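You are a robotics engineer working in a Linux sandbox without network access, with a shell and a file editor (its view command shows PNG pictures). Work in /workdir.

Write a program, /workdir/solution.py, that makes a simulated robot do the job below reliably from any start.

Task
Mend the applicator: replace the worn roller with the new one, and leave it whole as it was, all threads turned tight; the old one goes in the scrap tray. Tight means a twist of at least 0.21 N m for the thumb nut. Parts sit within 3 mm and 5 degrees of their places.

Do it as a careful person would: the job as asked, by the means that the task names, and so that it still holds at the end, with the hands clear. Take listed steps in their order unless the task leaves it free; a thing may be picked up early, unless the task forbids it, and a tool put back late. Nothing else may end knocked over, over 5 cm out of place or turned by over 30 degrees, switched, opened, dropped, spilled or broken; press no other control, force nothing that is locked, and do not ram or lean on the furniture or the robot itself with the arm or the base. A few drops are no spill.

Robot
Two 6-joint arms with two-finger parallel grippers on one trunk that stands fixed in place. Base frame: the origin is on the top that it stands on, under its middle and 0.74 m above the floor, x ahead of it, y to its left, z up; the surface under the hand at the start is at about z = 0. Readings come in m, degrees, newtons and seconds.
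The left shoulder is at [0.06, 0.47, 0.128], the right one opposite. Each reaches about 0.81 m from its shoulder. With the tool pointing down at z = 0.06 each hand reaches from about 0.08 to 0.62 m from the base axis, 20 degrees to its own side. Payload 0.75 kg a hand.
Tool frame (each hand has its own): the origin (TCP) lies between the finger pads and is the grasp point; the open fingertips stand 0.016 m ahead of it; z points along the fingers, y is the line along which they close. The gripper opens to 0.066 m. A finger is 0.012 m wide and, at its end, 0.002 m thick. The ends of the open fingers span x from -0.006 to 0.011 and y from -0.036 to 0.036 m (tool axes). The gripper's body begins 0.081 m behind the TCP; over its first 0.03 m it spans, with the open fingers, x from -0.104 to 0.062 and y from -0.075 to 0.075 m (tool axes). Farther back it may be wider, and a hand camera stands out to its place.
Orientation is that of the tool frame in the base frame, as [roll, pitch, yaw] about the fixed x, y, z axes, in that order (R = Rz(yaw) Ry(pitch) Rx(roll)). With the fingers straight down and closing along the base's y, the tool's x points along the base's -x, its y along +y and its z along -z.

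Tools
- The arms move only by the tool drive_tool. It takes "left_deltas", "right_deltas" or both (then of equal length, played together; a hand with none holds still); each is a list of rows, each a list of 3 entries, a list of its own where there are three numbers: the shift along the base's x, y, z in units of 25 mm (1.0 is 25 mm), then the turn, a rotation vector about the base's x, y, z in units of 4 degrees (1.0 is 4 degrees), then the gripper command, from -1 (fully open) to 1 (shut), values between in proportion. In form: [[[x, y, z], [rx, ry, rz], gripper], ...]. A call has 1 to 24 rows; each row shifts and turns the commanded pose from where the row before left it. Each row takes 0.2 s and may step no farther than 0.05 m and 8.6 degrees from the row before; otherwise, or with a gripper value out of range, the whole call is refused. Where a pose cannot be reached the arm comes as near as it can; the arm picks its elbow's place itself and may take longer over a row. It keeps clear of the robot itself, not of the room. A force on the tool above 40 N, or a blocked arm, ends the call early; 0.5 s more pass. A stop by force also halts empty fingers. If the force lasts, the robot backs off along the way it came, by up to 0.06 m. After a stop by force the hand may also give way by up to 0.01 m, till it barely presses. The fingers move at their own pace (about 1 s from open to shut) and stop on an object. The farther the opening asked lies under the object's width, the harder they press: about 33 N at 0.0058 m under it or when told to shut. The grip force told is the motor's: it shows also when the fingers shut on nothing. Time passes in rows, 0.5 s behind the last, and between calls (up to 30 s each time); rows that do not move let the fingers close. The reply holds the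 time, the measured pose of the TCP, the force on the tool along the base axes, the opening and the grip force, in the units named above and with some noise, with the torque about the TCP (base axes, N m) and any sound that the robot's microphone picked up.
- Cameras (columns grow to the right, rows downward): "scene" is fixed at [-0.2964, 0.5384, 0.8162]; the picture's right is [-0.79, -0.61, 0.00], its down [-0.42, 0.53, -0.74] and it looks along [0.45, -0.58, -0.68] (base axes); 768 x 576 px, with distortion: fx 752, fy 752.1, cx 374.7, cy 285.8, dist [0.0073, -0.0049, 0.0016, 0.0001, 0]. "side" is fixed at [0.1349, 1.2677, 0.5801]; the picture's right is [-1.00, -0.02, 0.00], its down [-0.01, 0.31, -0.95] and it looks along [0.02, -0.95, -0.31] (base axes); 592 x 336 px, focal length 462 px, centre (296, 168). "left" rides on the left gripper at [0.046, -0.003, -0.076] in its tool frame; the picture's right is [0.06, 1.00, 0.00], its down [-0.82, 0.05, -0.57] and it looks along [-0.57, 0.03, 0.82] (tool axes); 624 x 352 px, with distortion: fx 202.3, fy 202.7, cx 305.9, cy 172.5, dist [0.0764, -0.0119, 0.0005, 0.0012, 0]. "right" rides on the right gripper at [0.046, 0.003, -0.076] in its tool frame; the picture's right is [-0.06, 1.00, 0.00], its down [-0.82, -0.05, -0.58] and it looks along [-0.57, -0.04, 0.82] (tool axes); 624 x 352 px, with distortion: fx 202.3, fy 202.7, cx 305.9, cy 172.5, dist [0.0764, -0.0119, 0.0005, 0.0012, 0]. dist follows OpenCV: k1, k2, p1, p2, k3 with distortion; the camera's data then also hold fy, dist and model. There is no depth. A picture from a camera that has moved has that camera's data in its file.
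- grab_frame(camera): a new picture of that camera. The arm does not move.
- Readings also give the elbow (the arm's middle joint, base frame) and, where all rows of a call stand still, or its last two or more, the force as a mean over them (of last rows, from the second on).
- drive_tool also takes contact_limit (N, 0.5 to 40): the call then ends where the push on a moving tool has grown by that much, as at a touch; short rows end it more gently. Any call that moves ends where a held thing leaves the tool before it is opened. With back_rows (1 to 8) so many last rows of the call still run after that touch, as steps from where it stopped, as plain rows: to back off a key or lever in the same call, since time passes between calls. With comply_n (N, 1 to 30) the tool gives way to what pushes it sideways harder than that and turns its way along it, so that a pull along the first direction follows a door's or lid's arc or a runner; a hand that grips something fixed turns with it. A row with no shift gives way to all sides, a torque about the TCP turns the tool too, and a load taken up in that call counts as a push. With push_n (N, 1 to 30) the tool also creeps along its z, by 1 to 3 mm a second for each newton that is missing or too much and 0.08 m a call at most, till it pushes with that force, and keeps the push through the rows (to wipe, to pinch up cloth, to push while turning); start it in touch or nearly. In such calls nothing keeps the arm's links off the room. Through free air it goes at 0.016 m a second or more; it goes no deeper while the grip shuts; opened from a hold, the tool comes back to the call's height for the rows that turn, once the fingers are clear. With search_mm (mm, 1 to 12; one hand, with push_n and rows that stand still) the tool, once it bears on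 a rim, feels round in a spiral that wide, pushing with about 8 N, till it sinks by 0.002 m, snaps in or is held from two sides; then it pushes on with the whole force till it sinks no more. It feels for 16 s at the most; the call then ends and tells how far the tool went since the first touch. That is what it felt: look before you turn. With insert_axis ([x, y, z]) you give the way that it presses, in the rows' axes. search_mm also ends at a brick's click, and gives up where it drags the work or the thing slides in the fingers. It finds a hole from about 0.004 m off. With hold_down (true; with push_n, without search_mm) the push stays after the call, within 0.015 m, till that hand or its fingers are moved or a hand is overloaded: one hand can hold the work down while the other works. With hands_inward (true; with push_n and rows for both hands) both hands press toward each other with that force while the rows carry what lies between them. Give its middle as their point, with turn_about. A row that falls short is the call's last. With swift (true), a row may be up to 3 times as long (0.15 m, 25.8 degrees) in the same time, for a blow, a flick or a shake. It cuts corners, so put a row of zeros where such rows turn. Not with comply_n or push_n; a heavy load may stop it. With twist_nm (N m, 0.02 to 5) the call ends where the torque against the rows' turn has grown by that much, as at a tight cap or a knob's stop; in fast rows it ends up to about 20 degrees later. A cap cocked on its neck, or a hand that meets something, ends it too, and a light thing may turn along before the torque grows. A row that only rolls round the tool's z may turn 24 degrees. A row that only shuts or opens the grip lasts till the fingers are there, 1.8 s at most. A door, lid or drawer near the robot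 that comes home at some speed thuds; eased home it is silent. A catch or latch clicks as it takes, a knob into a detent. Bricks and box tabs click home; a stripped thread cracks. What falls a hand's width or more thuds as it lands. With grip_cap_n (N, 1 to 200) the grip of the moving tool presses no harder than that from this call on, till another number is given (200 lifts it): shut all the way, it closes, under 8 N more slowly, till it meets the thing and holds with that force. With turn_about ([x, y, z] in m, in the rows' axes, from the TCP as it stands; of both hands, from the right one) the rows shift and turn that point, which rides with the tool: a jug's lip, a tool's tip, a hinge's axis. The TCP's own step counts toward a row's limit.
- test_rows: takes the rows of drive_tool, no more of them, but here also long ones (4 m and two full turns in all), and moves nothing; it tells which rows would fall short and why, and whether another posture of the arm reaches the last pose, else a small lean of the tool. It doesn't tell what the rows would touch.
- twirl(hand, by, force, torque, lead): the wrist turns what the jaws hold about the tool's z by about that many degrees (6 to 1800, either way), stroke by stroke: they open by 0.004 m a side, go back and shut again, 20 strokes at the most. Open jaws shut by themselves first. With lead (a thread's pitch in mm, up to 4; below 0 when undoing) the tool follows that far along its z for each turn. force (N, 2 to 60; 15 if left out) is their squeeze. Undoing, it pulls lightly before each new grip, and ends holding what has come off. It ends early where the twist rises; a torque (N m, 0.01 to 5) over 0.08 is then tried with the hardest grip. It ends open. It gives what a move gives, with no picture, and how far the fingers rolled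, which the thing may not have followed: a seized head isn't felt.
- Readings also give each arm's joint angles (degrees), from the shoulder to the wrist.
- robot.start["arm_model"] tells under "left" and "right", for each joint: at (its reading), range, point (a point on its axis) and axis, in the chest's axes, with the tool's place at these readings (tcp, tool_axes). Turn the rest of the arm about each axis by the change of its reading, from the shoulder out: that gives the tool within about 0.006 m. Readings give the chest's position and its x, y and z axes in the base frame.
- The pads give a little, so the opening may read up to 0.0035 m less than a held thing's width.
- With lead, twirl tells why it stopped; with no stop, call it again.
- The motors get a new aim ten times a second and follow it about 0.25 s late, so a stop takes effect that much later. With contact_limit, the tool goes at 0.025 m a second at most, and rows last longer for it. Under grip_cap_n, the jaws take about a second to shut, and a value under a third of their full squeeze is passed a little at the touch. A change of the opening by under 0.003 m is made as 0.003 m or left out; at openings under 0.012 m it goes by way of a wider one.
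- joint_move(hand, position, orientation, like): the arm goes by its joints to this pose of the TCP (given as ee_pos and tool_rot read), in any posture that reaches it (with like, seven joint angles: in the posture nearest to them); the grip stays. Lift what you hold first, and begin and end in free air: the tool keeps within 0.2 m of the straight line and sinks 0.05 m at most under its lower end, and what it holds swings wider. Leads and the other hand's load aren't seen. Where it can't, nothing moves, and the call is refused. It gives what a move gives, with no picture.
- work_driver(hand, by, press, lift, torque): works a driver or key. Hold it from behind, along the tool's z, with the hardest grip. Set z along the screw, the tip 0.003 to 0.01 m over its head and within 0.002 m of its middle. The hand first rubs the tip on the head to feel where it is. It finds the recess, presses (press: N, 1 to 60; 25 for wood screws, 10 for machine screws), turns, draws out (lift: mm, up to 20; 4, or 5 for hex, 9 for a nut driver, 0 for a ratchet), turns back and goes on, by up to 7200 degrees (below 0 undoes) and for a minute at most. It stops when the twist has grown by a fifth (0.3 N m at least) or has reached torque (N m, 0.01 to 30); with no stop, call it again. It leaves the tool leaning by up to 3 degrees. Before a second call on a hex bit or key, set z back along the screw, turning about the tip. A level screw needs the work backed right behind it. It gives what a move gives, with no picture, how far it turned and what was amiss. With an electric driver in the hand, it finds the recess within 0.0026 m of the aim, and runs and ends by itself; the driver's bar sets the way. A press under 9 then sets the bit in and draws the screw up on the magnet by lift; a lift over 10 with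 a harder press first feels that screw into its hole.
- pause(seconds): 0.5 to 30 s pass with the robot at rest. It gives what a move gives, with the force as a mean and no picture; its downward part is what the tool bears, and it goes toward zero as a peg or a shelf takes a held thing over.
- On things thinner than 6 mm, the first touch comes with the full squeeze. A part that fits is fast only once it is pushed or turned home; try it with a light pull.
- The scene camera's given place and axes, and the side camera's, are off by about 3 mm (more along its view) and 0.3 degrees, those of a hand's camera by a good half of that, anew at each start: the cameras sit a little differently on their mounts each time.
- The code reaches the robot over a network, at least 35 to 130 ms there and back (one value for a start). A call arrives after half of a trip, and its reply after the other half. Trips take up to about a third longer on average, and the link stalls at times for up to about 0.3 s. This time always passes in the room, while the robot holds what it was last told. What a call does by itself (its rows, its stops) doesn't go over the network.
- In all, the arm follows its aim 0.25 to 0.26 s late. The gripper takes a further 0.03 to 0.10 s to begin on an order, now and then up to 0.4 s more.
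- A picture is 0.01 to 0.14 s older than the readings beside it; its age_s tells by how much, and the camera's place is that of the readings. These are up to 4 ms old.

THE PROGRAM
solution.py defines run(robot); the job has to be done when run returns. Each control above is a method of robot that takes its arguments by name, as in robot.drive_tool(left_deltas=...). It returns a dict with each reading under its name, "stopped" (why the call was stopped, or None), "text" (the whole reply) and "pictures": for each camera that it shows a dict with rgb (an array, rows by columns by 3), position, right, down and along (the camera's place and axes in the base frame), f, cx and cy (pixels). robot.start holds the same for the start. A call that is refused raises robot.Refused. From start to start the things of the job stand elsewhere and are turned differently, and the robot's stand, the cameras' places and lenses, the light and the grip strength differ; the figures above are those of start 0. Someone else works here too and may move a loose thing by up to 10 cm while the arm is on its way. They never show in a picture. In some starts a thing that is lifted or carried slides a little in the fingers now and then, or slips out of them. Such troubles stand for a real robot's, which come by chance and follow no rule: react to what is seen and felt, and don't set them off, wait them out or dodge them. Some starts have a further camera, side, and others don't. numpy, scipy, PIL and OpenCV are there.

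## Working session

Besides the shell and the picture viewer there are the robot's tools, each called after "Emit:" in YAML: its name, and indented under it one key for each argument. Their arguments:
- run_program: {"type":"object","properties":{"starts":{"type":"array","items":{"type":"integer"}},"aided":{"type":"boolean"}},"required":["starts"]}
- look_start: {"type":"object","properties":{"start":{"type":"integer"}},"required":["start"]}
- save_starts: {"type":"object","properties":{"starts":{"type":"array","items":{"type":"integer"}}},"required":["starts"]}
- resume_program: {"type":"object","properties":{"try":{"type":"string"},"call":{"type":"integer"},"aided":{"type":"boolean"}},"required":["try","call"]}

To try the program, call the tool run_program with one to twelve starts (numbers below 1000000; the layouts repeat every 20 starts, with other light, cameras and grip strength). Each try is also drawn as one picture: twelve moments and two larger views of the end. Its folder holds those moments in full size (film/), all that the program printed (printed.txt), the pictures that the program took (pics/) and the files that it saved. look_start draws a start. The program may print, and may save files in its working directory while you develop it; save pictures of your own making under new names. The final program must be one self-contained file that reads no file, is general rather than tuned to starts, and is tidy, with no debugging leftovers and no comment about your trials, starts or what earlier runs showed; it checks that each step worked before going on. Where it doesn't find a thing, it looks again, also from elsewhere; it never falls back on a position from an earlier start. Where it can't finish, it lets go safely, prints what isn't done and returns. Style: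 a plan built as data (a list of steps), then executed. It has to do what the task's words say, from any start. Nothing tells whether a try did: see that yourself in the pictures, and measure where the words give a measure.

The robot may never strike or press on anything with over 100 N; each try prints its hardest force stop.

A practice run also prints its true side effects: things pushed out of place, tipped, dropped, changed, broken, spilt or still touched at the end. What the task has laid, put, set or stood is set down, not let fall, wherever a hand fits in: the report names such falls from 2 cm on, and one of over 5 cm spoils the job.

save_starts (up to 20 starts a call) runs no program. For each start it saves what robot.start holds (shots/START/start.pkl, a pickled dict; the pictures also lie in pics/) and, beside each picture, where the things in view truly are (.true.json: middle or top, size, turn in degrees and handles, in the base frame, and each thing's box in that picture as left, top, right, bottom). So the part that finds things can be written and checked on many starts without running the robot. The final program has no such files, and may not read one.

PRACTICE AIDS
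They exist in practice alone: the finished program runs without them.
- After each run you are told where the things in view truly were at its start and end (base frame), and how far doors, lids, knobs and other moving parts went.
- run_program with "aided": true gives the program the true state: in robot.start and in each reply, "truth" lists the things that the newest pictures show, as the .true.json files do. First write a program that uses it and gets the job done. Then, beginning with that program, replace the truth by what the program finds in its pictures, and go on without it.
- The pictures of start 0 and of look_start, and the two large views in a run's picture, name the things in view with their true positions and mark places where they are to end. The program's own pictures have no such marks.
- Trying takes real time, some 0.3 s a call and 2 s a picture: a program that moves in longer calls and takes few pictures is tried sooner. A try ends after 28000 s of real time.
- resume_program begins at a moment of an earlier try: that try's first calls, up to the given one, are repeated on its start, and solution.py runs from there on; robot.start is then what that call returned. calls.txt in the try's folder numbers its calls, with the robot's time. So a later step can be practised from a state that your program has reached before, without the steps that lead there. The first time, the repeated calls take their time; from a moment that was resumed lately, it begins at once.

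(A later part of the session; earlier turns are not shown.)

```bash
cd /workdir && for s in 20 21 22 23; do echo "#### $s"; awk '/=== drop/{f=1} f' runs/014_start$s/log.txt | grep -v -E "align|sight r True|sight l True|creep True" | sed -e 's/  */ /g' -e 's/\[ /[/g' -e 's/ \]/]/g' | cut -c1-190 | head -48; done
```

```text
#### 20
[190 261] === drop worn roller
[191 265] travel miss [1.6 0.7 7.9 1.3 0.1 -0.1] r tool [67.1 -132.3 88.3] yaw 116 lean 1.3 q6 -28 lag [1.6 0.8 8.] w 0.0642 F [-0.8 -0.4 -2.6] T 0.01
[192 265] confirm worn roller True 143 0.95 ag 0.82 at [68.6 -131.7 -0.9] d [-0. -0.1 -0. -0. -0. -0.] | true [72 -130 28] d [-0. -0.2 -0.9] tilt 0.0/0 yaw -46.0
[199 270] confirm worn roller True 190 0.95 ag 0.84 at [68.6 -131.8 -0.5] d [-0. -0.1 0.3 -0. -0. -0.] | true [72 -130 28] d [-0.1 -0.3 -0.5] tilt 0.1/0 yaw -46.0
[200 273] take worn roller foot [-0.1 0. 43.5] axis [-0.1 -0.] r tool [69.2 -131.6 43.] yaw 116 lean 0.2 q6 -28 lag [0.8 -2.3 -2.2] w 0.04 F [0.4 0.5 9.1] T 0.01
[205 276] !! DROP worn roller []
[205 280] T: x: the worn roller slipped out of the fingers
[205 280] recover
[208 280] hunt worn roller True loose [-138.4 364. 21.4] | true [48 -164 25] d [-183.4 557.5 -3.6] tilt 90.0/79 yaw -37.0
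[209 292] travel miss [0.9 -0.6 5.7 0.7 -0.9 -0.3] r tool [249. -361.3 244.3] yaw 0 lean 1.1 q6 30 lag [0.9 -0.7 5.8] w 0.0161 F [0.3 0.8 -1.9] T 0.0
[211 302] travel miss [-0.9 0.2 -0.9 -0. 0.4 0.4] l tool [-137.6 373.6 77.4] yaw 91 lean 45.0 q6 152 lag [-0.9 0.3 -0.9] w 0.066 F [-1. -0.4 2.1] T -0.11
[212 302] sight l False 0 0.00 jump [0. 0. 0. 0. 0. 0.]
[212 302] confirm worn roller False 24 0.18 ag 0.74 at [-139.3 420. 21.4] d [0. 0. 0. 0. 0. 0.] | true [48 -164 25] d [-183.4 557.5 -3.6] tilt 90.0/79 yaw -37.0
[212 302] hunt worn roller False | true [48 -164 25] d [-183.4 557.5 -3.6] tilt 90.0/79 yaw -37.0
[212 302] T: x: the worn roller is not where it was
[212 302] recover
[218 314] sight l False 0 0.00 jump [0. 0. 0. 0. 0. 0.]
[218 314] hunt worn roller False | true [48 -164 25] d [-183.4 557.5 -3.6] tilt 90.0/79 yaw -37.0
[219 323] T: x: the left hand can't reach its goal
[219 323] recover
[221 323] sight l False 0 0.00 jump [0. 0. 0. 0. 0. 0.]
[221 323] hunt worn roller False | true [48 -164 25] d [-183.4 557.5 -3.6] tilt 90.0/79 yaw -37.0
[222 328] T: x: the left hand can't reach its goal
[222 328] recover
[224 328] sight l False 0 0.00 jump [0. 0. 0. 0. 0. 0.]
[224 328] hunt worn roller False | true [48 -164 25] d [-183.4 557.5 -3.6] tilt 90.0/79 yaw -37.0
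[225 332] T: x: the left hand can't reach its goal
[225 332] recover
[227 332] sight l False 0 0.00 jump [0. 0. 0. 0. 0. 0.]
[227 332] hunt worn roller False | true [48 -164 25] d [-183.4 557.5 -3.6] tilt 90.0/79 yaw -37.0
[228 335] T: x: the left hand can't reach its goal
[228 335] recover
[230 335] sight l False 0 0.00 jump [0. 0. 0. 0. 0. 0.]
[230 335] hunt worn roller False | true [48 -164 25] d [-183.4 557.5 -3.6] tilt 90.0/79 yaw -37.0
[231 337] T: x: the left hand can't reach its goal
[231 337] recover
[233 337] sight l False 0 0.00 jump [0. 0. 0. 0. 0. 0.]
[233 337] hunt worn roller False | true [48 -164 25] d [-183.4 557.5 -3.6] tilt 90.0/79 yaw -37.0
[234 339] T: x: the left hand can't reach its goal
[234 339] recover
[234 339] recover
#### 21
[181 256] === drop side plate
[183 266] travel miss [-0.3 0.8 0.4 0.2 0.2 0.6] r tool [-39.3 -193.3 50.1] yaw 104 lean 0.3 q6 4 lag [-0.4 0.8 0.4] w 0.0639 F [0.1 1.5 3.3] T -0.02
[184 266] sight r False 11 0.73 jump [0. 0. 0. 0. 0. 0.]
[184 266] confirm side plate True 295 1.00 ag 0.98 at [-39.6 -192.9 -0.3] d [0.1 -0.4 0.1 -0.1 -0.1 -0.1] | true [-39 -198 5] d [0.1 -1.6 -0.3] tilt 0.2/0 yaw 14.67/-75.0
[189 270] sight r False 0 0.00 jump [0. 0. 0. 0. 0. 0.]
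[189 270] confirm side plate True 381 0.99 ag 0.97 at [-39.8 -192.4 -0.6] d [-0.3 0.5 -0.2 0.1 -0. 0.1] | true [-39 -198 5] d [-0.1 -1.1 -0.6] tilt 0.1/0 yaw 14.75/-75.0
[190 272] take side plate foot [-0.5 0. 15.9] axis [0.1 -0.] r tool [-36.2 -191.9 15.4] yaw 105 lean 0.4 q6 3 lag [-1.6 -0. 0.6] w 0.0397 F [1.3 1.1 7.3] T 0.0
[194 278] travel miss [1. 1.8 3.7 0.8 -0.2 0.3] r tool [178.3 -145.6 128.2] yaw 90 lean 1.0 q6 -21 lag [1. 1.9 3.7] w 0.0397 F [0.1 0.9 0.4] T 0.01
[195 278] load True 316 0.96 ag 0.97 foot [-0.5 -0. 16.4] axis [1.2 0.] d [-0.1 -0. 0.5 0. -1. 0.1] | true [179 -152 117] d [-0. -0. -0.1] tilt 0.3/0 yaw -0.20/-90.0
[196 278] !! DROP side plate []
[196 283] T: x: the side plate slipped out of the fingers
[196 283] recover
[203 287] hunt side plate False | true [105 -173 45] d [-62.1 -9.6 83.7] tilt 1.2/12 yaw 9.11/-82.0
[204 293] travel miss [2.1 1.2 3.7 0.2 -0.3 -0.2] r tool [247.9 -363.2 246.3] yaw 0 lean 0.4 q6 27 lag [2.1 1.3 3.6] w 0.0161 F [-2.8 -1. -2.8] T 0.0
[205 293] hunt side plate True loose [82.6 -193.1 84.7] | true [105 -173 45] d [-21. -27.1 44.7] tilt 9.1/12 yaw 4.66/-82.0
[206 299] travel miss [-0.1 1. -0.5 0.2 -0. 0.2] r tool [85.1 -195.2 136.] yaw 95 lean 9.0 q6 -21 lag [-0.1 1. -0.5] w 0.0617 F [0.6 0.9 2.3] T 0.01
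[207 299] confirm side plate False 110 0.42 ag 0.66 at [82.6 -193.1 84.7] d [0. 0. 0. 0. 0. 0.] | true [105 -173 45] d [-21. -27.1 44.7] tilt 9.1/12 yaw 4.66/-82.0
[207 299] hunt side plate True loose [108. -110.6 -0.3] | true [105 -173 45] d [3.7 55.8 -40.3] tilt 0.0/12 yaw 5.76/-82.0
[207 299] T: x: the side plate is not where it was
[207 299] recover
[211 305] make_room side plate
[212 307] travel miss [0.4 3.9 3. 0.8 -0.6 0.1] r tool [128.6 -135.9 157.] yaw 134 lean 1.0 q6 -58 lag [0.4 3.9 3.] w 0.0657 F [-1. -5.4 -2.] T 0.02
[213 307] confirm side plate True 73 0.48 ag 0.93 at [87.2 -113.2 1.2] d [-20.8 -2.6 1.5 0. 0. 4.3] | true [105 -173 45] d [-17.1 53.1 -38.8] tilt 0.0/12 yaw 10.03/-82.0
[213 307] confirm second nut False 6 0.18 ag 0.01 at [79.2 -145.2 0.6] d [0. 0. 0. 0. 0. 0.] | true [80 -151 9] d [-0.1 -0.9 0.6] tilt 0.0/0 yaw -102.0
[213 307] hunt second nut True loose [-60.8 135.1 12.1] | true [80 -151 9] d [-149.1 279.5 3.1] tilt 90.0/0 yaw -102.0
[213 307] T: x: the second nut is not where it was
[213 307] recover
[218 318] travel miss [-0.9 -0. 0.7 0.1 -0. 0.] r tool [88.1 -113.2 51.5] yaw 100 lean 0.1 q6 -16 lag [-0.9 -0. 0.7] w 0.0617 F [-0.4 1. 2.1] T 0.03
[219 318] sight r False 103 0.47 jump [0. 0. 0. 0. 0. 0.]
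[219 318] confirm side plate False 71 0.35 ag 0.96 at [87.2 -113.2 1.2] d [0. 0. 0. 0. 0. 0.] | true [105 -173 45] d [-17.1 53.1 -38.8] tilt 0.0/12 yaw 10.03/-82.0
[219 318] hunt side plate True loose [109.4 7.2 -2.] | true [105 -173 45] d [5.1 173.5 -42.] tilt 0.0/12 yaw 3.80/-82.0
[219 318] T: x: the side plate is not where it was
[219 318] recover
[223 324] make_room side plate
[224 329] travel miss [0.8 1.9 7.3 0.6 -0.8 -0.3] r tool [249.3 -363.8 242.7] yaw 0 lean 1.1 q6 27 lag [0.9 1.9 7.2] w 0.0617 F [0.2 0. -3.3] T 0.01
[225 334] travel miss [-1. -4.7 6.3 -0.9 -0.2 -0.3] l tool [180.6 16.4 153.7] yaw -176 lean 0.9 q6 101 lag [-1. -4.7 6.3] w 0.066 F [-1.2 6.2 -1.8] T -0.01
[226 334] confirm side plate False 1 0.03 ag 0.02 at [109.4 7.2 -2.] d [0. 0. 0. 0. 0. 0.] | true [105 -173 45] d [5.1 173.5 -42.] tilt 0.0/12 yaw 3.80/-82.0
[226 334] hunt side plate False | true [105 -173 45] d [5.1 173.5 -42.] tilt 0.0/12 yaw 3.80/-82.0
[226 334] T: x: the side plate is not where it was
[226 334] recover
[233 340] hunt side plate False | true [105 -173 45] d [5.1 173.5 -42.] tilt 0.0/12 yaw 3.80/-82.0
[235 350] travel miss [-1.3 0.4 2.6 -0.4 -0.6 0.4] l tool [251.5 361.4 247.4] yaw -0 lean 0.7 q6 -28 lag [-1.4 0.4 2.6] w 0.066 F [2.1 -2. 1.6] T 0.0
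[236 350] hunt side plate True loose [82. -194.2 86.] | true [105 -173 45] d [-21.5 -28.2 45.9] tilt 9.4/12 yaw 4.71/-82.0
[237 356] travel miss [-0.7 1.1 0.9 -0. 0. 0.3] r tool [85.2 -196.4 135.9] yaw 95 lean 9.4 q6 -22 lag [-0.6 1.1 0.9] w 0.0617 F [0. 0.6 2.2] T 0.01
[238 356] confirm side plate False 113 0.43 ag 0.66 at [82. -194.2 86.] d [0. 0. 0. 0. 0. 0.] | true [105 -173 45] d [-21.5 -28.2 45.9] tilt 9.4/12 yaw 4.71/-82.0
[238 356] hunt side plate True loose [102.8 -59.1 -0.6] | true [105 -173 45] d [-1.5 107.3 -40.6] tilt 0.0/12 yaw 5.86/-82.0
[238 356] T: x: the side plate is not where it was
[238 356] recover
#### 22
[194 294] === drop new roller
[195 299] travel miss [-0.8 -0.1 0.5 -0.2 0.2 0.2] r tool [243.9 53.2 94.6] yaw 74 lean 0.3 q6 -5 lag [-0.8 -0.1 0.5] w 0.0637 F [-1.3 -4.1 0.5] T 0.02
[196 299] sight r False 43 0.60 jump [0. 0. 0. 0. 0. 0.]
[196 299] confirm new roller True 135 0.96 ag 0.89 at [243.8 49.6 -1.3] d [0.7 -3.4 0.6 -0.1 -0. -0.] | true [247 54 28] d [-0.8 -0.9 -1.3] tilt 0.1/0 yaw 32.0
[203 305] sight r False 53 0.62 jump [0. 0. 0. 0. 0. 0.]
[203 305] confirm new roller True 176 0.89 ag 0.83 at [243.6 49.5 -0.4] d [-0.2 -0.1 1. -0. -0. 0.] | true [247 54 28] d [-1. -1. -0.4] tilt 0.1/0 yaw 32.0
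[204 307] take new roller foot [-0.9 -0. 38.9] axis [-0. 0.] r tool [243.4 48.7 38.5] yaw 75 lean 0.1 q6 -5 lag [2.7 -0.6 7.7] w 0.04 F [2.1 2.8 -0.7] T 0.07
[207 308] !! DROP new roller []
[207 314] T: x: the new roller slipped out of the fingers
[207 314] recover
[210 314] hunt new roller False | true [180 -90 47] d [20. -38.9 109.8] tilt 0.9/0 yaw -90.0
[211 319] travel miss [0.9 -1. 4.9 0.6 -0.9 -0.3] r tool [248.9 -360.8 245.1] yaw 0 lean 1.1 q6 29 lag [1. -1. 4.8] w 0.0158 F [1.6 1.4 -2.4] T 0.04
[212 319] hunt new roller True loose [382.8 -65.7 18.1] | true [359 -63 21] d [-1.7 2.6 -2.9] tilt 90.0/90 yaw -95.0
[213 334] travel miss [2.6 0.3 1.2 0.3 -0.5 -0.1] r tool [334.1 -63. 72.1] yaw -4 lean 44.6 q6 103 lag [2.7 0.3 1.2] w 0.0637 F [0.6 0.4 2.] T -0.09
[214 334] confirm new roller True 131 0.86 ag 0.70 at [384.7 -68.3 21.9] d [1.9 -2.6 3.8 -0. -0.5 -0.8] | true [359 -63 21] d [0.2 0.4 0.6] tilt 90.5/90 yaw -95.0
[220 339] confirm new roller True 151 0.87 ag 0.55 at [385. -68.2 21.2] d [0.3 0.2 -0.6 0.1 0.8 0.2] | true [359 -63 21] d [0.5 0.5 0.4] tilt 89.7/90 yaw -95.0
[221 341] take new roller foot [-31.8 0. 31.9] axis [40.1 -0.] r tool [340. -65.4 21.2] yaw -4 lean 45.3 q6 112 lag [2.5 0.8 2.9] w 0.0396 F [-0.5 0. 2.5] T 0.06
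[226 351] travel miss [0.3 0.5 4.7 1.1 0.3 -0.2] r tool [151.4 71.6 115.4] yaw -15 lean 43.9 q6 80 lag [0.3 0.5 4.7] w 0.0396 F [1. 0.9 1.3] T 0.06
[227 351] sight r False 40 0.62 jump [0. 0. 0. 0. 0. 0.]
[227 351] load True 163 1.00 ag 0.91 foot [-32. -0.4 31.1] axis [40.7 -0.1] d [-0.2 -0.4 -0.8 -0.1 -0.8 -0.] | true [156 75 98] d [-1.5 -0.8 0.7] tilt 1.6/1 yaw -35.0
[227 351] bare True [152. 72. 0.] -105
[233 357] creep False 3 miss [0.2 -2.9 -20. 0. -0.8 0.6] r tool [152.1 75.5 44.6] yaw -15 lean 46.0 q6 72 lag [0.5 0.2 3.5] w 0.0396 F [5. 6.8 7.3] T 0.19
[236 357] sight r False 42 0.67 jump [0. 0. 0. 0. 0. 0.]
[236 357] confirm new roller True 157 0.98 ag 0.89 at [152.3 75. -0.] d [0.5 0.1 -0. -0.1 -0. -0.] | true [156 79 28] d [-1.2 -0.5 -0.] tilt 0.1/0 yaw -36.0
[237 365] travel miss [1.4 1.8 20.9 2.3 -0.5 -0.1] r tool [150.9 73.3 76.1] yaw 78 lean 2.4 q6 1 lag [1.4 1.8 20.6] w 0.0637 F [2.7 13.2 -0.1] T 0.0
[238 365] sight r False 55 0.85 jump [0. 0. 0. 0. 0. 0.]
[238 365] confirm new roller True 154 0.98 ag 0.81 at [152.8 75.1 -0.6] d [0.5 0.1 -0.5 -0.1 -0. 0.] | true [156 79 28] d [-0.8 -0.3 -0.6] tilt 0.2/0 yaw -36.0
[242 368] sight r False 26 0.53 jump [0. 0. 0. 0. 0. 0.]
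[242 368] confirm new roller True 194 0.99 ag 0.80 at [152.9 74.9 -0.2] d [0.1 -0.2 0.4 0. 0. 0.] | true [156 79 28] d [-0.6 -0.5 -0.2] tilt 0.2/0 yaw -36.0
[243 370] take new roller foot [-1.6 0. 44.3] axis [0.8 -0.] r tool [153. 74.1 44.2] yaw 78 lean 1.0 q6 1 lag [1.6 4.6 17.2] w 0.0407 F [2.1 9.7 0.3] T -0.02
[246 372] !! stopped in row 5 (right hand): the held thing left the tool; the commanded pose is now the measured one []
[246 374] T: x: the new roller slipped out of the fingers
[246 374] recover
[253 379] hunt new roller True loose [172.5 76.7 19.5] | true [203 79 21] d [-0.1 0.9 -1.5] tilt 90.0/90 yaw -90.0
[254 392] travel miss [-0.1 -5.5 -3.9 0.2 0.5 -0.3] r tool [249.9 -356.3 253.9] yaw 0 lean 0.5 q6 30 lag [-0.1 -5.2 -3.9] w 0.0158 F [3.2 1.8 1.3] T 0.0
[256 399] travel miss [-0.8 -1. 1.8 -0.6 -0.2 0.1] l tool [219.4 77.3 72.8] yaw 180 lean 45.2 q6 133 lag [-0.8 -1. 1.8] w 0.0659 F [0.1 -0.3 1.6] T -0.02
[257 399] confirm new roller True 174 1.00 ag 0.91 at [170. 77.2 19.4] d [-2.5 0.5 -0. 0. 0.9 1.2] | true [203 79 21] d [-2.5 2.1 -2.] tilt 90.9/90 yaw -90.0
[263 404] sight l False 18 0.37 jump [0. 0. 0. 0. 0. 0.]
[263 404] confirm new roller True 188 0.99 ag 0.90 at [171.1 77.1 17.2] d [1.1 -0.1 -2.3 0. -2.7 0.] | true [203 79 21] d [-1.4 2. -3.] tilt 88.2/90 yaw -90.0
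[264 406] take new roller foot [-28.6 -0. 34.4] axis [38.5 0.] l tool [215.7 77.8 20.6] yaw -179 lean 46.0 q6 135 lag [-0.9 -1.7 2.4] w 0.0403 F [1. 0.1 5.7] T -0.1
[269 416] travel miss [-1. -1. 1.7 -0.2 -0.1 -0.2] l tool [154.9 72.5 118.] yaw -15 lean 42.4 q6 -48 lag [-1. -1. 1.7] w 0.0403 F [0.6 -1.2 0.7] T -0.01
[270 416] sight l False 29 0.56 jump [0. 0. 0. 0. 0. 0.]
[270 416] load True 159 1.00 ag 0.93 foot [-30.1 0.1 32.6] axis [40.4 -0.1] d [-1.6 0.1 -1.9 -0.1 -2.6 -0.] | true [159 73 104] d [-2.4 3.3 -2.4] tilt 2.5/4 yaw 134.0
[270 416] bare True [152. 72. 0.] -105
[277 423] creep False 3 miss [-0.4 0.8 -16.9 0.5 -0.4 0.3] l tool [154.3 71.1 41.2] yaw -15 lean 45.2 q6 -41 lag [-0.5 -2.3 0.6] w 0.0403 F [2. -0.6 12.2] T -0.07
[280 423] sight l False 40 0.69 jump [0. 0. 0. 0. 0. 0.]
[280 423] confirm new roller True 152 1.00 ag 0.90 at [151.6 71.4 -3.1] d [-0.8 0.2 -3.1 -0.1 0.5 0.] | true [157 72 28] d [-2.7 3. -3.1] tilt 0.5/0 yaw 133.0
[281 430] travel miss [0.1 -0.7 4. -0.3 -0.8 -0.1] l tool [249.8 362.7 246.] yaw 0 lean 0.8 q6 -31 lag [0.1 -0.7 3.9] w 0.0644 F [3.3 -1.1 2.1] T -0.03
#### 23
[188 272] === drop first nut
[190 282] travel miss [1.9 1.9 -1.8 0.3 -0.4 -0.6] r tool [270.4 -372.2 62.] yaw 13 lean 0.5 q6 16 lag [1.9 1.8 -1.8] w 0.053 F [0.8 0.4 2.2] T 0.05
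[191 282] sight r False 47 0.55 jump [0. 0. 0. 0. 0. 0.]
[191 282] confirm first nut True 79 1.00 ag 1.00 at [272.6 -370.2 1.8] d [0.2 0.1 0.6 0. -0. -0.] | true [262 -365 9] d [1. 0.2 1.8] tilt 0.0/0 yaw -159.0
[196 286] sight r False 21 0.41 jump [0. 0. 0. 0. 0. 0.]
[196 286] confirm first nut True 99 0.93 ag 0.99 at [272.2 -370.3 1.4] d [-0.3 -0.2 -0.4 0. -0. -0.] | true [262 -365 9] d [0.7 -0. 1.4] tilt 0.0/0 yaw -159.0
[198 288] take first nut foot [-0.2 -0. 20.] axis [0.1 0.] r tool [272. -370.2 21.3] yaw 12 lean 0.1 q6 17 lag [0.4 1.8 -2.1] w 0.0291 F [-0.4 -0.5 1.1] T -0.01
[202 294] travel miss [-2.1 3.5 -1.3 0.2 -0.2 0.2] r tool [191.5 -274. 137.2] yaw 60 lean 0.3 q6 1 lag [-2.1 3.5 -1.2] w 0.0291 F [0.7 0.4 1.3] T 0.0
[203 294] load True 62 1.00 ag 0.97 foot [-0.4 -0.2 20.9] axis [0.5 0.] d [-0.2 -0.2 0.9 0. -0.4 -0.] | true [182 -268 125] d [0.2 -0.3 0.1] tilt 0.1/0 yaw -111.0
[204 294] !! DROP first nut []
[204 298] T: x: the first nut slipped out of the fingers
[204 298] recover
[211 302] hunt first nut False | true [162 -406 14] d [73.5 72.2 123.3] tilt 0.7/90 yaw -55.0
[212 313] travel miss [0.6 1.1 7.8 0.8 -1.1 -0.3] r tool [249.4 -363. 242.2] yaw 0 lean 1.4 q6 33 lag [0.6 1. 7.9] w 0.016 F [1.3 -0.6 -2.6] T 0.01
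[213 313] hunt first nut True loose [-138.5 -30.6 15.5] | true [82 -270 9] d [-239. 243.8 6.5] tilt 90.0/0 yaw -105.0
[215 329] travel miss [-2.8 0.9 2.8 0.5 0.4 -0.1] r tool [-155.7 -33.6 59.3] yaw -174 lean 45.4 q6 -56 lag [-2.9 1. 2.9] w 0.053 F [0.1 0.1 2.5] T -0.06
[216 329] sight r False 0 0.00 jump [0. 0. 0. 0. 0. 0.]
[216 329] confirm first nut False 1 0.01 ag 0.91 at [-138.5 -30.6 15.5] d [0. 0. 0. 0. 0. 0.] | true [82 -270 9] d [-239. 243.8 6.5] tilt 90.0/0 yaw -105.0
[216 329] hunt first nut False | true [82 -270 9] d [-239. 243.8 6.5] tilt 90.0/0 yaw -105.0
[216 329] T: x: the first nut is not where it was
[216 329] recover
[223 342] sight r False 0 0.00 jump [0. 0. 0. 0. 0. 0.]
[223 342] hunt first nut False | true [82 -270 9] d [-239. 243.8 6.5] tilt 90.0/0 yaw -105.0
[224 353] T: x: the right hand can't reach its goal
[224 353] recover
[226 353] hunt first nut True loose [58.5 -5.4 16.2] | true [82 -270 9] d [-37.4 277.8 7.2] tilt 90.0/0 yaw -105.0
[226 353] make_room first nut
[227 361] T: x: the right hand can't reach its goal
[227 361] recover
[227 361] make_room first nut
[228 362] T: x: the right hand can't reach its goal
[228 362] recover
[228 362] make_room first nut
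[229 363] T: x: the right hand can't reach its goal
[229 363] recover
[229 363] make_room first nut
[230 364] T: x: the right hand can't reach its goal
[230 364] recover
[230 364] make_room first nut
[231 365] T: x: the right hand can't reach its goal
[231 365] recover
[232 366] recover
```

```bash
cd /workdir && for s in 24 25 26 27; do echo "#### $s"; awk '/=== drop/{f=1} f' runs/014_start$s/log.txt | grep -E "===|T:|!!|hunt|take|make_room|False [0-9]+ [0-9.]+ ag|load" | sed -e 's/  */ /g' -e 's/\[ /[/g' -e 's/ \]/]/g' | cut -c1-170 | head -32; done
```

```text
#### 24
[180 248] === drop side plate
[187 259] take side plate foot [1.5 0. 16.7] axis [0.1 -0.] r tool [8.2 -226.8 16.3] yaw 60 lean 0.2 q6 35 lag [0.9 0.4 3.1] w 0.0398 F [-1.6 0.8 8.2] T -0.01
[191 261] !! DROP side plate []
[191 266] T: x: the side plate slipped out of the fingers
[198 270] hunt side plate False | true [145 -174 32] d [13.1 10.9 96.1] tilt 1.3/90 yaw -4.34/-91.0
[200 276] hunt side plate False | true [145 -174 32] d [13.1 10.9 96.1] tilt 1.3/90 yaw -4.34/-91.0
[202 281] hunt side plate True loose [142.4 -177.3 -0.2] | true [145 -174 32] d [3.1 -1.8 -27.2] tilt 0.0/90 yaw -1.38/-91.0
[202 281] make_room side plate
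[213 297] take worn roller foot [0. 0. 43.4] axis [0.1 -0.] r tool [93.3 -215.2 43.3] yaw 88 lean 0.2 q6 -13 lag [0.5 1.9 0.6] w 0.0408 F [-0.1 -0.6 1.8] T 0.0
[218 302] load True 135 0.96 ag 0.82 foot [-0. -0. 43.6] axis [0.2 -0.] d [-0. -0. 0.2 -0. -0.1 -0.] | true [63 -193 104] d [-1. 1.1 -0.1] tilt 0.2/0 yaw -67.0
[228 308] T: x: no hand could get at the side plate
[232 314] make_room side plate
[242 326] take second nut foot [0.5 0. 19.4] axis [0.1 -0.] r tool [67.5 -275. 21.4] yaw 85 lean 0.1 q6 -5 lag [0.6 2.3 -0.] w 0.0294 F [0.4 0.7 4.5] T 0.0
[246 329] load True 57 0.92 ag 0.98 foot [-0.6 -0. 20.6] axis [0.7 -0.] d [-1. -0. 1.2 -0. -0.6 0.] | true [64 -280 78] d [-1.8 -0.2 0.7] tilt 0.5/1 yaw -97.0
[255 335] T: x: no hand could get at the side plate
[258 340] make_room side plate
[269 355] take new roller foot [-14.4 0. 42.2] axis [19.8 -0.] r tool [83. 8.7 44.] yaw 34 lean 20.1 q6 39 lag [-0.9 2.2 3.1] w 0.0404 F [0. -0.8 3.1] T 0.02
[275 367] load True 100 1.00 ag 0.95 foot [-14.9 -0.1 42.3] axis [20.5 -0.] d [-0.5 -0.1 0.1 -0.1 -0.8 0.] | true [62 -100 101] d [-0.2 0.4 -1.2] tilt 1.9/1 yaw 143.0
[285 374] T: x: no hand could get at the side plate
[288 379] make_room side plate
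[298 394] take second nut foot [0. 0. 20.] axis [0.1 -0.] r tool [55.5 -276.1 21.7] yaw 88 lean 0.1 q6 -4 lag [-0.9 2.7 1.4] w 0.0295 F [-1.4 -0.7 3.8] T -0.05
[302 396] load True 61 0.97 ag 0.98 foot [-1. 0. 21.6] axis [1.4 -0.] d [-1. 0. 1.6 -0. -1.4 0.] | true [63 -280 77] d [-1.7 0.8 -0.1] tilt 0.3/1 yaw -95.0
[311 402] T: x: no hand could get at the side plate
[314 407] make_room side plate
[324 420] take second nut foot [-0.1 0. 19.6] axis [0.3 -0.] r tool [56.9 -277. 21.] yaw 89 lean 0.3 q6 -6 lag [-1.4 3.9 1.2] w 0.0295 F [-0.5 -1.1 4.1] T -0.03
[328 423] load True 62 0.97 ag 0.98 foot [-1.1 0.1 20.7] axis [1.2 -0.] d [-1.1 0.1 1.1 -0. -0.9 -0.] | true [63 -279 77] d [-1. 0.5 -0.] tilt 0.3/1 yaw -94.0
[337 428] T: x: no hand could get at the side plate
[341 434] make_room side plate
[352 448] take second nut foot [0.4 -0. 19.4] axis [-0.1 0.] r tool [56.9 -276.5 20.7] yaw 85 lean 0.1 q6 -3 lag [-0.8 1.6 -0.3] w 0.0295 F [0.1 0.4 1.7] T -0.02
[357 452] load True 59 0.95 ag 0.98 foot [-0.5 0.1 20.4] axis [0.6 -0.] d [-0.9 0.1 1. -0. -0.7 0.] | true [64 -279 76] d [-1.3 0.6 -0.2] tilt 0.4/1 yaw -90.0
[366 458] T: x: no hand could get at the side plate
[369 463] make_room side plate
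#### 25
[194 288] === drop side plate
[202 300] take side plate foot [-0.7 0. 16.] axis [0.1 -0.] r tool [-37.9 -228.9 16.7] yaw 90 lean 0.1 q6 23 lag [-2.1 2.3 1.] w 0.0397 F [-2.5 0.2 7.7] T 0.0
[206 303] !! DROP side plate []
[206 308] T: x: the side plate slipped out of the fingers
[213 313] hunt side plate True loose [107.1 -178.9 0.2] | true [103 -176 5] d [0.2 0.5 0.2] tilt 0.0/0 yaw 3.25/-86.0
[213 313] make_room side plate
[224 328] take new roller foot [0.4 -0. 43.3] axis [-0.2 0.] r tool [69.8 -250.3 42.4] yaw 88 lean 0.3 q6 1 lag [1.9 1.7 -0.7] w 0.0397 F [0. -0.5 3.9] T 0.01
[229 333] load True 133 0.96 ag 0.95 foot [0.5 -0.2 43.8] axis [-0.3 0.2] d [0.1 -0.2 0.5 0.2 0.1 -0.] | true [-18 -204 102] d [-1.3 0.8 -0.9] tilt 0.6/0 yaw -106.0
[239 340] T: x: no hand could get at the side plate
[242 346] make_room side plate
[253 360] take worn roller foot [0. 0. 43.6] axis [0. -0.] r tool [64.1 -171.8 43.3] yaw 75 lean 0.1 q6 15 lag [1.7 1.5 -0.1] w 0.0403 F [0.2 -0.5 3.] T 0.01
[258 366] load True 128 0.91 ag 0.85 foot [-0.1 -0.2 43.7] axis [0.2 0.2] d [-0.1 -0.2 0.2 0.2 -0.2 0.] | true [15 -130 103] d [-1.1 0.3 0.2] tilt 0.5/1 yaw -110.0
[267 372] T: x: no hand could get at the side plate
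[270 378] make_room side plate
[281 394] take worn roller foot [0.7 0. 43.7] axis [0. -0.] r tool [20.7 -132.2 43.6] yaw 33 lean 0.1 q6 64 lag [-0.2 0.2 -1.2] w 0.0406 F [0.7 0.3 11.8] T -0.05
[287 399] load True 124 0.87 ag 0.85 foot [0.5 -0.1 43.9] axis [0.2 -0.] d [-0.2 -0.1 0.2 -0. -0.2 0.] | true [18 -132 93] d [-2. 0.9 0.3] tilt 1.8/2 yaw -114.0
[297 406] T: x: no hand could get at the side plate
[300 413] make_room side plate
[311 429] take worn roller foot [-0.1 0. 43.5] axis [0. -0.] r tool [19.9 -132.9 43.2] yaw 27 lean 0.2 q6 71 lag [-0.1 -0.5 -0.7] w 0.0403 F [0.5 -1.9 1.6] T 0.01
[317 433] load True 125 0.90 ag 0.85 foot [-0.1 -0.1 43.5] axis [0.1 -0.] d [-0.1 -0.1 0.1 -0. -0. -0.] | true [18 -133 93] d [-1.6 1.4 -0.5] tilt 1.7/2 yaw -110.0
[327 441] T: x: no hand could get at the side plate
[331 448] make_room side plate
[342 463] take worn roller foot [-1.7 -0. 44.5] axis [0.1 0.] r tool [18.4 -132.4 44.3] yaw 31 lean 0.2 q6 66 lag [0.1 -0.1 -0.1] w 0.0403 F [-0.6 -1.4 4.6] T 0.03
[347 467] load True 119 0.88 ag 0.83 foot [-1.8 -0.3 44.6] axis [0.2 0.2] d [-0.1 -0.3 0.1 0.2 -0.1 -0.] | true [18 -134 93] d [-1.1 0.6 -0.8] tilt 2.0/2 yaw -111.0
[357 474] T: x: no hand could get at the side plate
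[361 482] make_room side plate
[373 498] take worn roller foot [-0.1 0. 41.9] axis [0. -0.] r tool [20.5 -134.2 41.5] yaw 32 lean 0.1 q6 66 lag [0.4 -0.2 0.] w 0.0406 F [-0.4 1.3 8.] T -0.02
[378 502] load True 124 0.89 ag 0.84 foot [-0.2 -0.1 41.9] axis [-0.1 0.] d [-0.1 -0.1 -0. 0.1 0.1 0.] | true [16 -134 91] d [-0.6 0.8 -0.] tilt 2.2/2 yaw -115.0
[388 509] T: x: no hand could get at the side plate
[392 517] make_room side plate
[404 534] take worn roller foot [-0.9 0. 43.7] axis [0. -0.] r tool [19.7 -132.6 43.2] yaw 33 lean 0.2 q6 64 lag [-0.8 0.8 -1.2] w 0.041 F [0.1 1. 8.2] T 0.0
[410 538] load True 129 0.91 ag 0.86 foot [-0.4 0. 43.6] axis [-0.1 -0.1] d [0.5 0. -0.1 -0.1 0.1 -0.] | true [16 -133 91] d [-0.9 0.4 0.1] tilt 1.9/2 yaw -118.0
#### 26
[189 278] === drop worn roller
[199 290] take worn roller foot [-0.9 -0. 42.6] axis [0.1 0.] r tool [41.9 -133.5 41.7] yaw 45 lean 0.1 q6 47 lag [-0.6 0.1 -2.8] w 0.0409 F [0.3 -2.5 3.1] T -0.01
[204 293] !! DROP worn roller []
[204 297] T: x: the worn roller slipped out of the fingers
[207 297] hunt worn roller True loose [45.7 -139.3 18.7] | true [16 -137 21] d [-0.2 1. -2.3] tilt 90.0/90 yaw -88.0
[217 318] take worn roller foot [-32.5 0. 33.1] axis [39.7 -0.] r tool [-0.6 -142.1 19.6] yaw 2 lean 46.4 q6 141 lag [0.7 -0.1 2.6] w 0.0399 F [-1. 0. 1.3] T -0.01
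[224 329] load True 98 0.96 ag 0.92 foot [-29.9 -0.2 35.4] axis [37.1 -0.] d [2.6 -0.2 2.4 -0. 3.4 -0.] | true [40 -128 103] d [0.2 -0.1 1.] tilt 2.9/2 yaw 73.0
[244 353] take worn roller foot [1.3 0. 43.8] axis [-0.1 -0.] r tool [44.1 -132.5 43.4] yaw 47 lean 0.2 q6 46 lag [0.9 0.5 -0.2] w 0.0409 F [0.1 1.3 7.1] T 0.02
[250 359] load True 132 0.94 ag 0.79 foot [0.7 -0.1 43.7] axis [0.2 0.] d [-0.6 -0.1 -0.1 0. -0.3 -0.] | true [177 -208 134] d [-0.1 -0.1 -0.2] tilt 0.2/0 yaw 86.0
[252 362] load True 136 0.98 ag 0.80 foot [0.8 -0.1 44.] axis [-0.3 -0.] d [0.1 0. 0.2 -0.1 0.5 0.] | true [42 -126 105] d [-1.1 -1. -0.7] tilt 0.6/0 yaw 71.0
#### 27
[183 266] === drop first nut
[185 272] confirm first nut False 0 0.00 ag 0.00 at [236. -382.9 -1.1] d [0. 0. 0. 0. 0. 0.] | true [168 -368 9] d [70.5 -12. -1.1] tilt 0.0/0 yaw 153.0
[185 272] hunt first nut False | true [168 -368 9] d [70.5 -12. -1.1] tilt 0.0/0 yaw 153.0
[185 272] T: x: the first nut is not where it was
[191 283] hunt first nut False | true [164 -367 9] d [74.5 -13. -1.1] tilt 0.0/0 yaw 153.0
[193 293] hunt first nut True loose [466. -48.2 14.8] | true [86 -179 9] d [378. 141.4 5.8] tilt 90.0/0 yaw -145.0
[195 307] confirm first nut False 0 0.00 ag 0.00 at [466. -48.2 14.8] d [0. 0. 0. 0. 0. 0.] | true [86 -179 9] d [378. 141.4 5.8] tilt 90.0/0 yaw -145.0
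[195 307] hunt first nut False | true [86 -179 9] d [378. 141.4 5.8] tilt 90.0/0 yaw -145.0
[195 307] T: x: the first nut is not where it was
[203 320] hunt first nut False | true [86 -179 9] d [378. 141.4 5.8] tilt 90.0/0 yaw -145.0
[205 333] hunt first nut False | true [86 -179 9] d [378. 141.4 5.8] tilt 90.0/0 yaw -145.0
[207 344] hunt first nut True loose [91.6 581.9 15.5] | true [86 -179 9] d [17.1 764.4 6.5] tilt 90.0/0 yaw -145.0
[207 344] make_room first nut
[210 357] confirm first nut False 1 0.04 ag 0.98 at [91.6 581.9 15.5] d [0. 0. 0. 0. 0. 0.] | true [86 -179 9] d [17.1 764.4 6.5] tilt 90.0/0 yaw -145.0
[210 357] hunt first nut False | true [86 -179 9] d [17.1 764.4 6.5] tilt 90.0/0 yaw -145.0
[210 357] T: x: the first nut is not where it was
[216 366] hunt first nut True loose [20.4 594. 15.5] | true [86 -179 9] d [-55.9 770.5 6.5] tilt 90.0/0 yaw -145.0
[216 366] make_room first nut
[220 386] confirm first nut False 0 0.00 ag 0.97 at [20.4 594. 15.5] d [0. 0. 0. 0. 0. 0.] | true [86 -179 9] d [-55.9 770.5 6.5] tilt 90.0/0 yaw -145.0
[220 386] hunt first nut False | true [86 -179 9] d [-55.9 770.5 6.5] tilt 90.0/0 yaw -145.0
[220 386] T: x: the first nut is not where it was
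[222 386] hunt first nut False | true [86 -179 9] d [-55.9 770.5 6.5] tilt 90.0/0 yaw -145.0
[225 406] hunt first nut False | true [86 -179 9] d [-55.9 770.5 6.5] tilt 90.0/0 yaw -145.0
[227 417] hunt first nut True loose [96.2 573.3 15.7] | true [86 -179 9] d [12.3 764.2 6.7] tilt 90.0/0 yaw -145.0
[227 417] make_room first nut
[230 430] confirm first nut False 9 0.27 ag 0.98 at [96.2 573.3 15.7] d [0. 0. 0. 0. 0. 0.] | true [86 -179 9] d [12.3 764.2 6.7] tilt 90.0/0 yaw -145.0
[230 430] hunt first nut True loose [23.9 595. 15.3] | true [86 -179 9] d [-52.7 771.2 6.3] tilt 90.0/0 yaw -145.0
[230 430] T: x: the first nut is not where it was
[234 439] make_room first nut
[238 451] confirm first nut False 0 0.00 ag 0.97 at [23.9 595. 15.3] d [0. 0. 0. 0. 0. 0.] | true [86 -179 9] d [-52.7 771.2 6.3] tilt 90.0/0 yaw -145.0
[238 451] hunt first nut False | true [86 -179 9] d [-52.7 771.2 6.3] tilt 90.0/0 yaw -145.0
[238 451] T: x: the first nut is not where it was
```

```bash
cd /workdir && for s in 28 30 38 39; do echo "#### $s"; awk '/=== drop/{f=1} f' runs/014_start$s/log.txt | grep -E "===|T:|!!|hunt|take|make_room|False [0-9]+ [0-9.]+ ag|load" | sed -e 's/  */ /g' -e 's/\[ /[/g' -e 's/ \]/]/g' | cut -c1-170 | head -28; done; ls runs/014_start28 runs/014_start28/film
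```

```text
#### 28
[185 282] === drop new roller
[194 298] take new roller foot [-0.7 0. 42.7] axis [0.4 -0.] r tool [97.4 6.9 42.2] yaw 7 lean 0.4 q6 77 lag [1.4 2.8 4.5] w 0.0403 F [-1. -2.4 4.4] T -0.04
[199 304] load True 128 1.00 ag 0.92 foot [-0.5 0.1 43.2] axis [0.1 -0.2] d [0.1 0.1 0.5 -0.2 0.3 -0.] | true [179 -212 131] d [0.1 -0. -1.] tilt 0.9/1 yaw 140.0
[200 304] !! DROP new roller []
[200 310] T: x: the new roller slipped out of the fingers
[203 310] hunt new roller False | true [180 -90 47] d [-44. -100.4 105.1] tilt 2.1/0 yaw -90.0
[205 324] hunt new roller True loose [47. -172.9 19.9] | true [38 -183 34] d [3.5 -11.4 -14.1] tilt 90.0/154 yaw -45.0
[208 346] confirm new roller False 29 0.19 ag 0.69 at [47. -172.9 19.9] d [0. 0. 0. 0. 0. 0.] | true [38 -183 34] d [3.5 -11.4 -14.1] tilt 90.0/153 yaw -46.0
[208 346] hunt new roller False | true [38 -183 34] d [3.5 -11.4 -14.1] tilt 90.0/153 yaw -46.0
[208 346] T: x: the new roller is not where it was
[214 360] hunt new roller False | true [37 -184 34] d [4.5 -10.4 -14.1] tilt 90.0/152 yaw -46.0
[217 379] hunt new roller True loose [34.5 -207. 20.8] | true [37 -184 34] d [9.5 7.6 -13.2] tilt 90.0/152 yaw -46.0
[217 379] make_room new roller
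[219 393] confirm new roller False 8 0.10 ag 0.54 at [34.5 -207. 20.8] d [0. 0. 0. 0. 0. 0.] | true [37 -184 34] d [9.5 7.6 -13.2] tilt 90.0/152 yaw -46.0
[219 393] hunt new roller False | true [37 -184 34] d [9.5 7.6 -13.2] tilt 90.0/152 yaw -46.0
[219 393] T: x: the new roller is not where it was
[225 408] hunt new roller False | true [37 -184 34] d [9.5 7.6 -13.2] tilt 90.0/152 yaw -46.0
[227 423] hunt new roller True loose [46.7 -174.4 19.7] | true [37 -184 34] d [4.1 -11.9 -14.3] tilt 90.0/152 yaw -46.0
[230 442] confirm new roller False 16 0.11 ag 0.73 at [46.7 -174.4 19.7] d [0. 0. 0. 0. 0. 0.] | true [37 -185 34] d [4.1 -10.9 -14.3] tilt 90.0/150 yaw -49.0
[230 442] hunt new roller False | true [37 -185 34] d [4.1 -10.9 -14.3] tilt 90.0/150 yaw -49.0
[230 442] T: x: the new roller is not where it was
[236 455] hunt new roller False | true [38 -184 34] d [3.1 -11.9 -14.3] tilt 90.0/152 yaw -48.0
[239 474] hunt new roller True loose [39.8 -229.6 19.6] | true [38 -184 34] d [3.5 -11.6 -14.4] tilt 90.0/152 yaw -48.0
[242 494] confirm new roller False 11 0.07 ag 0.71 at [46.8 -174. 19.6] d [0. 0. 0. 0. 0. 0.] | true [38 -184 34] d [3.5 -11.6 -14.4] tilt 90.0/151 yaw -50.0
[242 494] hunt new roller False | true [38 -184 34] d [3.5 -11.6 -14.4] tilt 90.0/151 yaw -50.0
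[242 494] T: x: the new roller is not where it was
[248 504] hunt new roller False | true [39 -182 34] d [2.5 -13.6 -14.4] tilt 90.0/155 yaw -49.0
[251 523] hunt new roller True loose [40.2 -227.5 19.9] | true [39 -182 34] d [3.7 -11.7 -14.1] tilt 90.0/155 yaw -49.0
#### 30
[192 270] === drop first nut
[201 286] take first nut foot [-4.1 -0. 21.3] axis [19.7 0.] r tool [225.8 -372.2 22.6] yaw -5 lean 20.1 q6 22 lag [0.7 0.7 -0.3] w 0.0295 F [0.8 0.7 1.4] T -0.01
[206 290] load True 69 0.84 ag 0.94 foot [-4. 0. 21.7] axis [17.8 -0.] d [0.1 0. 0.4 -0. 2. -0.] | true [234 -370 77] d [-1.5 -1.9 0.5] tilt 3.1/1 yaw -140.0
[223 309] take first nut foot [0.4 0. 20.5] axis [0.1 -0.] r tool [237.1 -371.1 21.5] yaw 41 lean 0.2 q6 -10 lag [0.2 1.4 0.9] w 0.0297 F [-0.4 -1.5 5.5] T -0.01
[227 312] !! DROP first nut []
[227 316] T: x: the first nut slipped out of the fingers
[234 320] hunt first nut True loose [108. -297.7 27.5] | true [23 -263 9] d [76.8 -32.7 18.5] tilt 90.0/0 yaw -9.0
[234 320] make_room first nut
[245 340] take second nut foot [0.3 0. 19.7] axis [-0.1 -0.] r tool [21.1 -264.5 19.5] yaw 87 lean 0.2 q6 15 lag [-0.9 1. -0.1] w 0.0295 F [-0.1 1.6 6.7] T -0.02
[250 347] load True 66 0.96 ag 0.98 foot [0.4 0. 20.1] axis [-0.9 -0.] d [0.1 0. 0.4 -0. 0.8 -0.] | true [237 -368 86] d [-1.3 -2. 0.5] tilt 0.8/0 yaw -52.0
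[259 353] T: x: no hand could get at the first nut
[262 360] make_room first nut
[264 363] T: x: no hand could get at the first nut
[268 367] make_room first nut
[270 368] T: x: no hand could get at the first nut
[270 368] make_room first nut
[272 369] T: x: no hand could get at the first nut
[272 369] make_room first nut
[274 371] T: x: no hand could get at the first nut
[274 371] make_room first nut
[276 373] confirm first nut False 6 0.30 ag 0.98 at [107. -303.2 27.3] d [0. 0. 0. 0. 0. 0.] | true [238 -368 9] d [-139.2 67. 18.2] tilt 90.7/0 yaw -52.0
[276 373] hunt first nut True loose [-84.1 197.4 12.2] | true [238 -368 9] d [-329.2 571.8 3.2] tilt 90.0/0 yaw -52.0
[276 373] T: x: the first nut is not where it was
[284 393] confirm first nut False 0 0.00 ag 0.00 at [-84.1 197.4 12.2] d [0. 0. 0. 0. 0. 0.] | true [238 -368 9] d [-329.2 571.8 3.2] tilt 90.0/0 yaw -52.0
[284 393] hunt first nut False | true [238 -368 9] d [-329.2 571.8 3.2] tilt 90.0/0 yaw -52.0
[284 393] T: x: the first nut is not where it was
#### 38
[187 248] === drop second nut
[195 258] take second nut foot [-0.7 0. 19.] axis [0.2 -0.] r tool [79.9 -192.2 19.3] yaw 70 lean 0.2 q6 18 lag [-2.7 1.8 -0.5] w 0.0296 F [0.1 -1.6 3.] T -0.03
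[199 261] !! DROP second nut []
[199 265] T: x: the second nut slipped out of the fingers
[206 269] hunt second nut True loose [150.4 -238.1 27.4] | true [269 -366 9] d [-129.1 126.1 18.4] tilt 90.0/0 yaw -124.0
[208 286] confirm second nut False 4 0.05 ag 0.69 at [150.4 -238.1 27.4] d [0. 0. 0. 0. 0. 0.] | true [269 -366 9] d [-129.1 126.1 18.4] tilt 90.0/0 yaw -124.0
[208 286] hunt second nut True loose [89.5 -359.8 16.3] | true [234 -419 14] d [-138.2 53. 2.3] tilt 90.0/90 yaw -16.0
[208 286] T: x: the second nut is not where it was
[212 297] make_room second nut
[214 302] confirm second nut False 1 0.03 ag 0.38 at [89.5 -359.8 16.3] d [0. 0. 0. 0. 0. 0.] | true [234 -419 14] d [-138.2 53. 2.3] tilt 90.0/90 yaw -16.0
[214 302] hunt second nut True loose [239.2 -404.7 15.1] | true [234 -419 14] d [0.7 -0.5 1.1] tilt 90.0/90 yaw -16.0
[214 302] T: x: the second nut is not where it was
[224 322] T: x: the right hand met something on its way to the second nut
[235 338] T: x: the right hand met something on its way to the second nut
[239 341] make_room second nut
[250 359] take first nut foot [1.1 0. 20.3] axis [-0. -0.] r tool [273.2 -360.1 20.5] yaw 27 lean 0.1 q6 2 lag [-1.6 0.7 -1.4] w 0.0281 F [1.6 0.7 8.9] T 0.05
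[255 364] load True 61 0.95 ag 0.99 foot [0.4 -0.1 21.] axis [0.4 0.] d [-0.8 -0.1 0.7 0. -0.4 0.] | true [280 -365 84] d [1.7 -0.8 0.7] tilt 0.4/0 yaw -92.0
[265 370] T: x: no hand could get at the second nut
[268 375] make_room second nut
[279 389] take first nut foot [0.1 -0. 19.4] axis [0.1 0.] r tool [284.9 -359.4 20.2] yaw 51 lean 0.2 q6 -24 lag [-0.5 -0.9 0.3] w 0.0289 F [2.5 0.6 4.1] T 0.06
[284 393] load True 64 0.98 ag 0.99 foot [-0.6 -0. 20.5] axis [0. -0.] d [-0.7 -0. 1.1 -0. 0.1 0.] | true [277 -366 75] d [1.1 -0.8 -0.] tilt 1.7/1 yaw -86.0
[294 399] T: x: no hand could get at the second nut
[298 405] make_room second nut
[308 417] take first nut foot [-0.5 0. 20.6] axis [-0. -0.] r tool [284.9 -360.7 21.6] yaw 51 lean 0.0 q6 -23 lag [-0.5 -0.4 0.3] w 0.0296 F [2.1 1.1 6.3] T 0.02
[313 421] load True 67 1.00 ag 0.99 foot [-1. -0.1 21.5] axis [-0.5 0.] d [-0.5 -0.1 0.9 0. 0.5 0.] | true [278 -368 76] d [0.8 -0.7 0.3] tilt 1.7/1 yaw -79.0
[322 426] T: x: no hand could get at the second nut
#### 39
[191 276] === drop worn roller
[201 287] take worn roller foot [-1.2 0. 42.1] axis [0.4 -0.] r tool [258. -431.3 41.7] yaw 8 lean 0.4 q6 3 lag [0.5 2.1 1.3] w 0.0405 F [-0.2 0.1 4.4] T 0.0
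[205 292] load True 128 0.96 ag 0.79 foot [-1.1 -0.3 42.1] axis [0.3 0.] d [0.1 -0.3 0. 0. 0.1 0.] | true [181 -213 136] d [-0.1 0.5 0.] tilt 0.6/0 yaw -80.0
[206 292] !! DROP worn roller []
[206 297] T: x: the worn roller slipped out of the fingers
[209 297] hunt worn roller True loose [343.2 -402.5 -0.8] | true [181 -213 136] d [159.5 -191.4 -108.8] tilt 0.0/0 yaw -80.0
[218 309] take worn roller foot [-0.8 0. 42.8] axis [0.2 -0.] r tool [341. -403. 43.5] yaw 17 lean 0.4 q6 -2 lag [1. 1.1 1.] w 0.0411 F [-0.2 -1. 5.5] T 0.02
[223 316] load True 134 0.99 ag 0.79 foot [-1.2 -0. 42.7] axis [0.7 -0.2] d [-0.4 -0. -0.1 -0.2 -0.4 0.] | true [181 -213 135] d [-0.3 -0.2 0.1] tilt 0.3/180 yaw 26.0
[225 320] load True 135 0.94 ag 0.82 foot [-1.2 -0. 42.7] axis [0.9 -0.2] d [-0.1 0. 0.1 -0. -0.3 -0.] | true [258 -433 102] d [-1.2 -1.4 0.7] tilt 0.2/180 yaw -19.0
runs/014_start28:
calls.txt
cases.pkl
film
film.png
log.pkl
log.txt
pics
printed.txt
solution.py

runs/014_start28/film:
00_0s.png
01_27s.png
02_67s.png
03_91s.png
04_119s.png
05_170s.png
06_213s.png
07_293s.png
08_362s.png
09_453s.png
10_607s.png
11_638s.png
```

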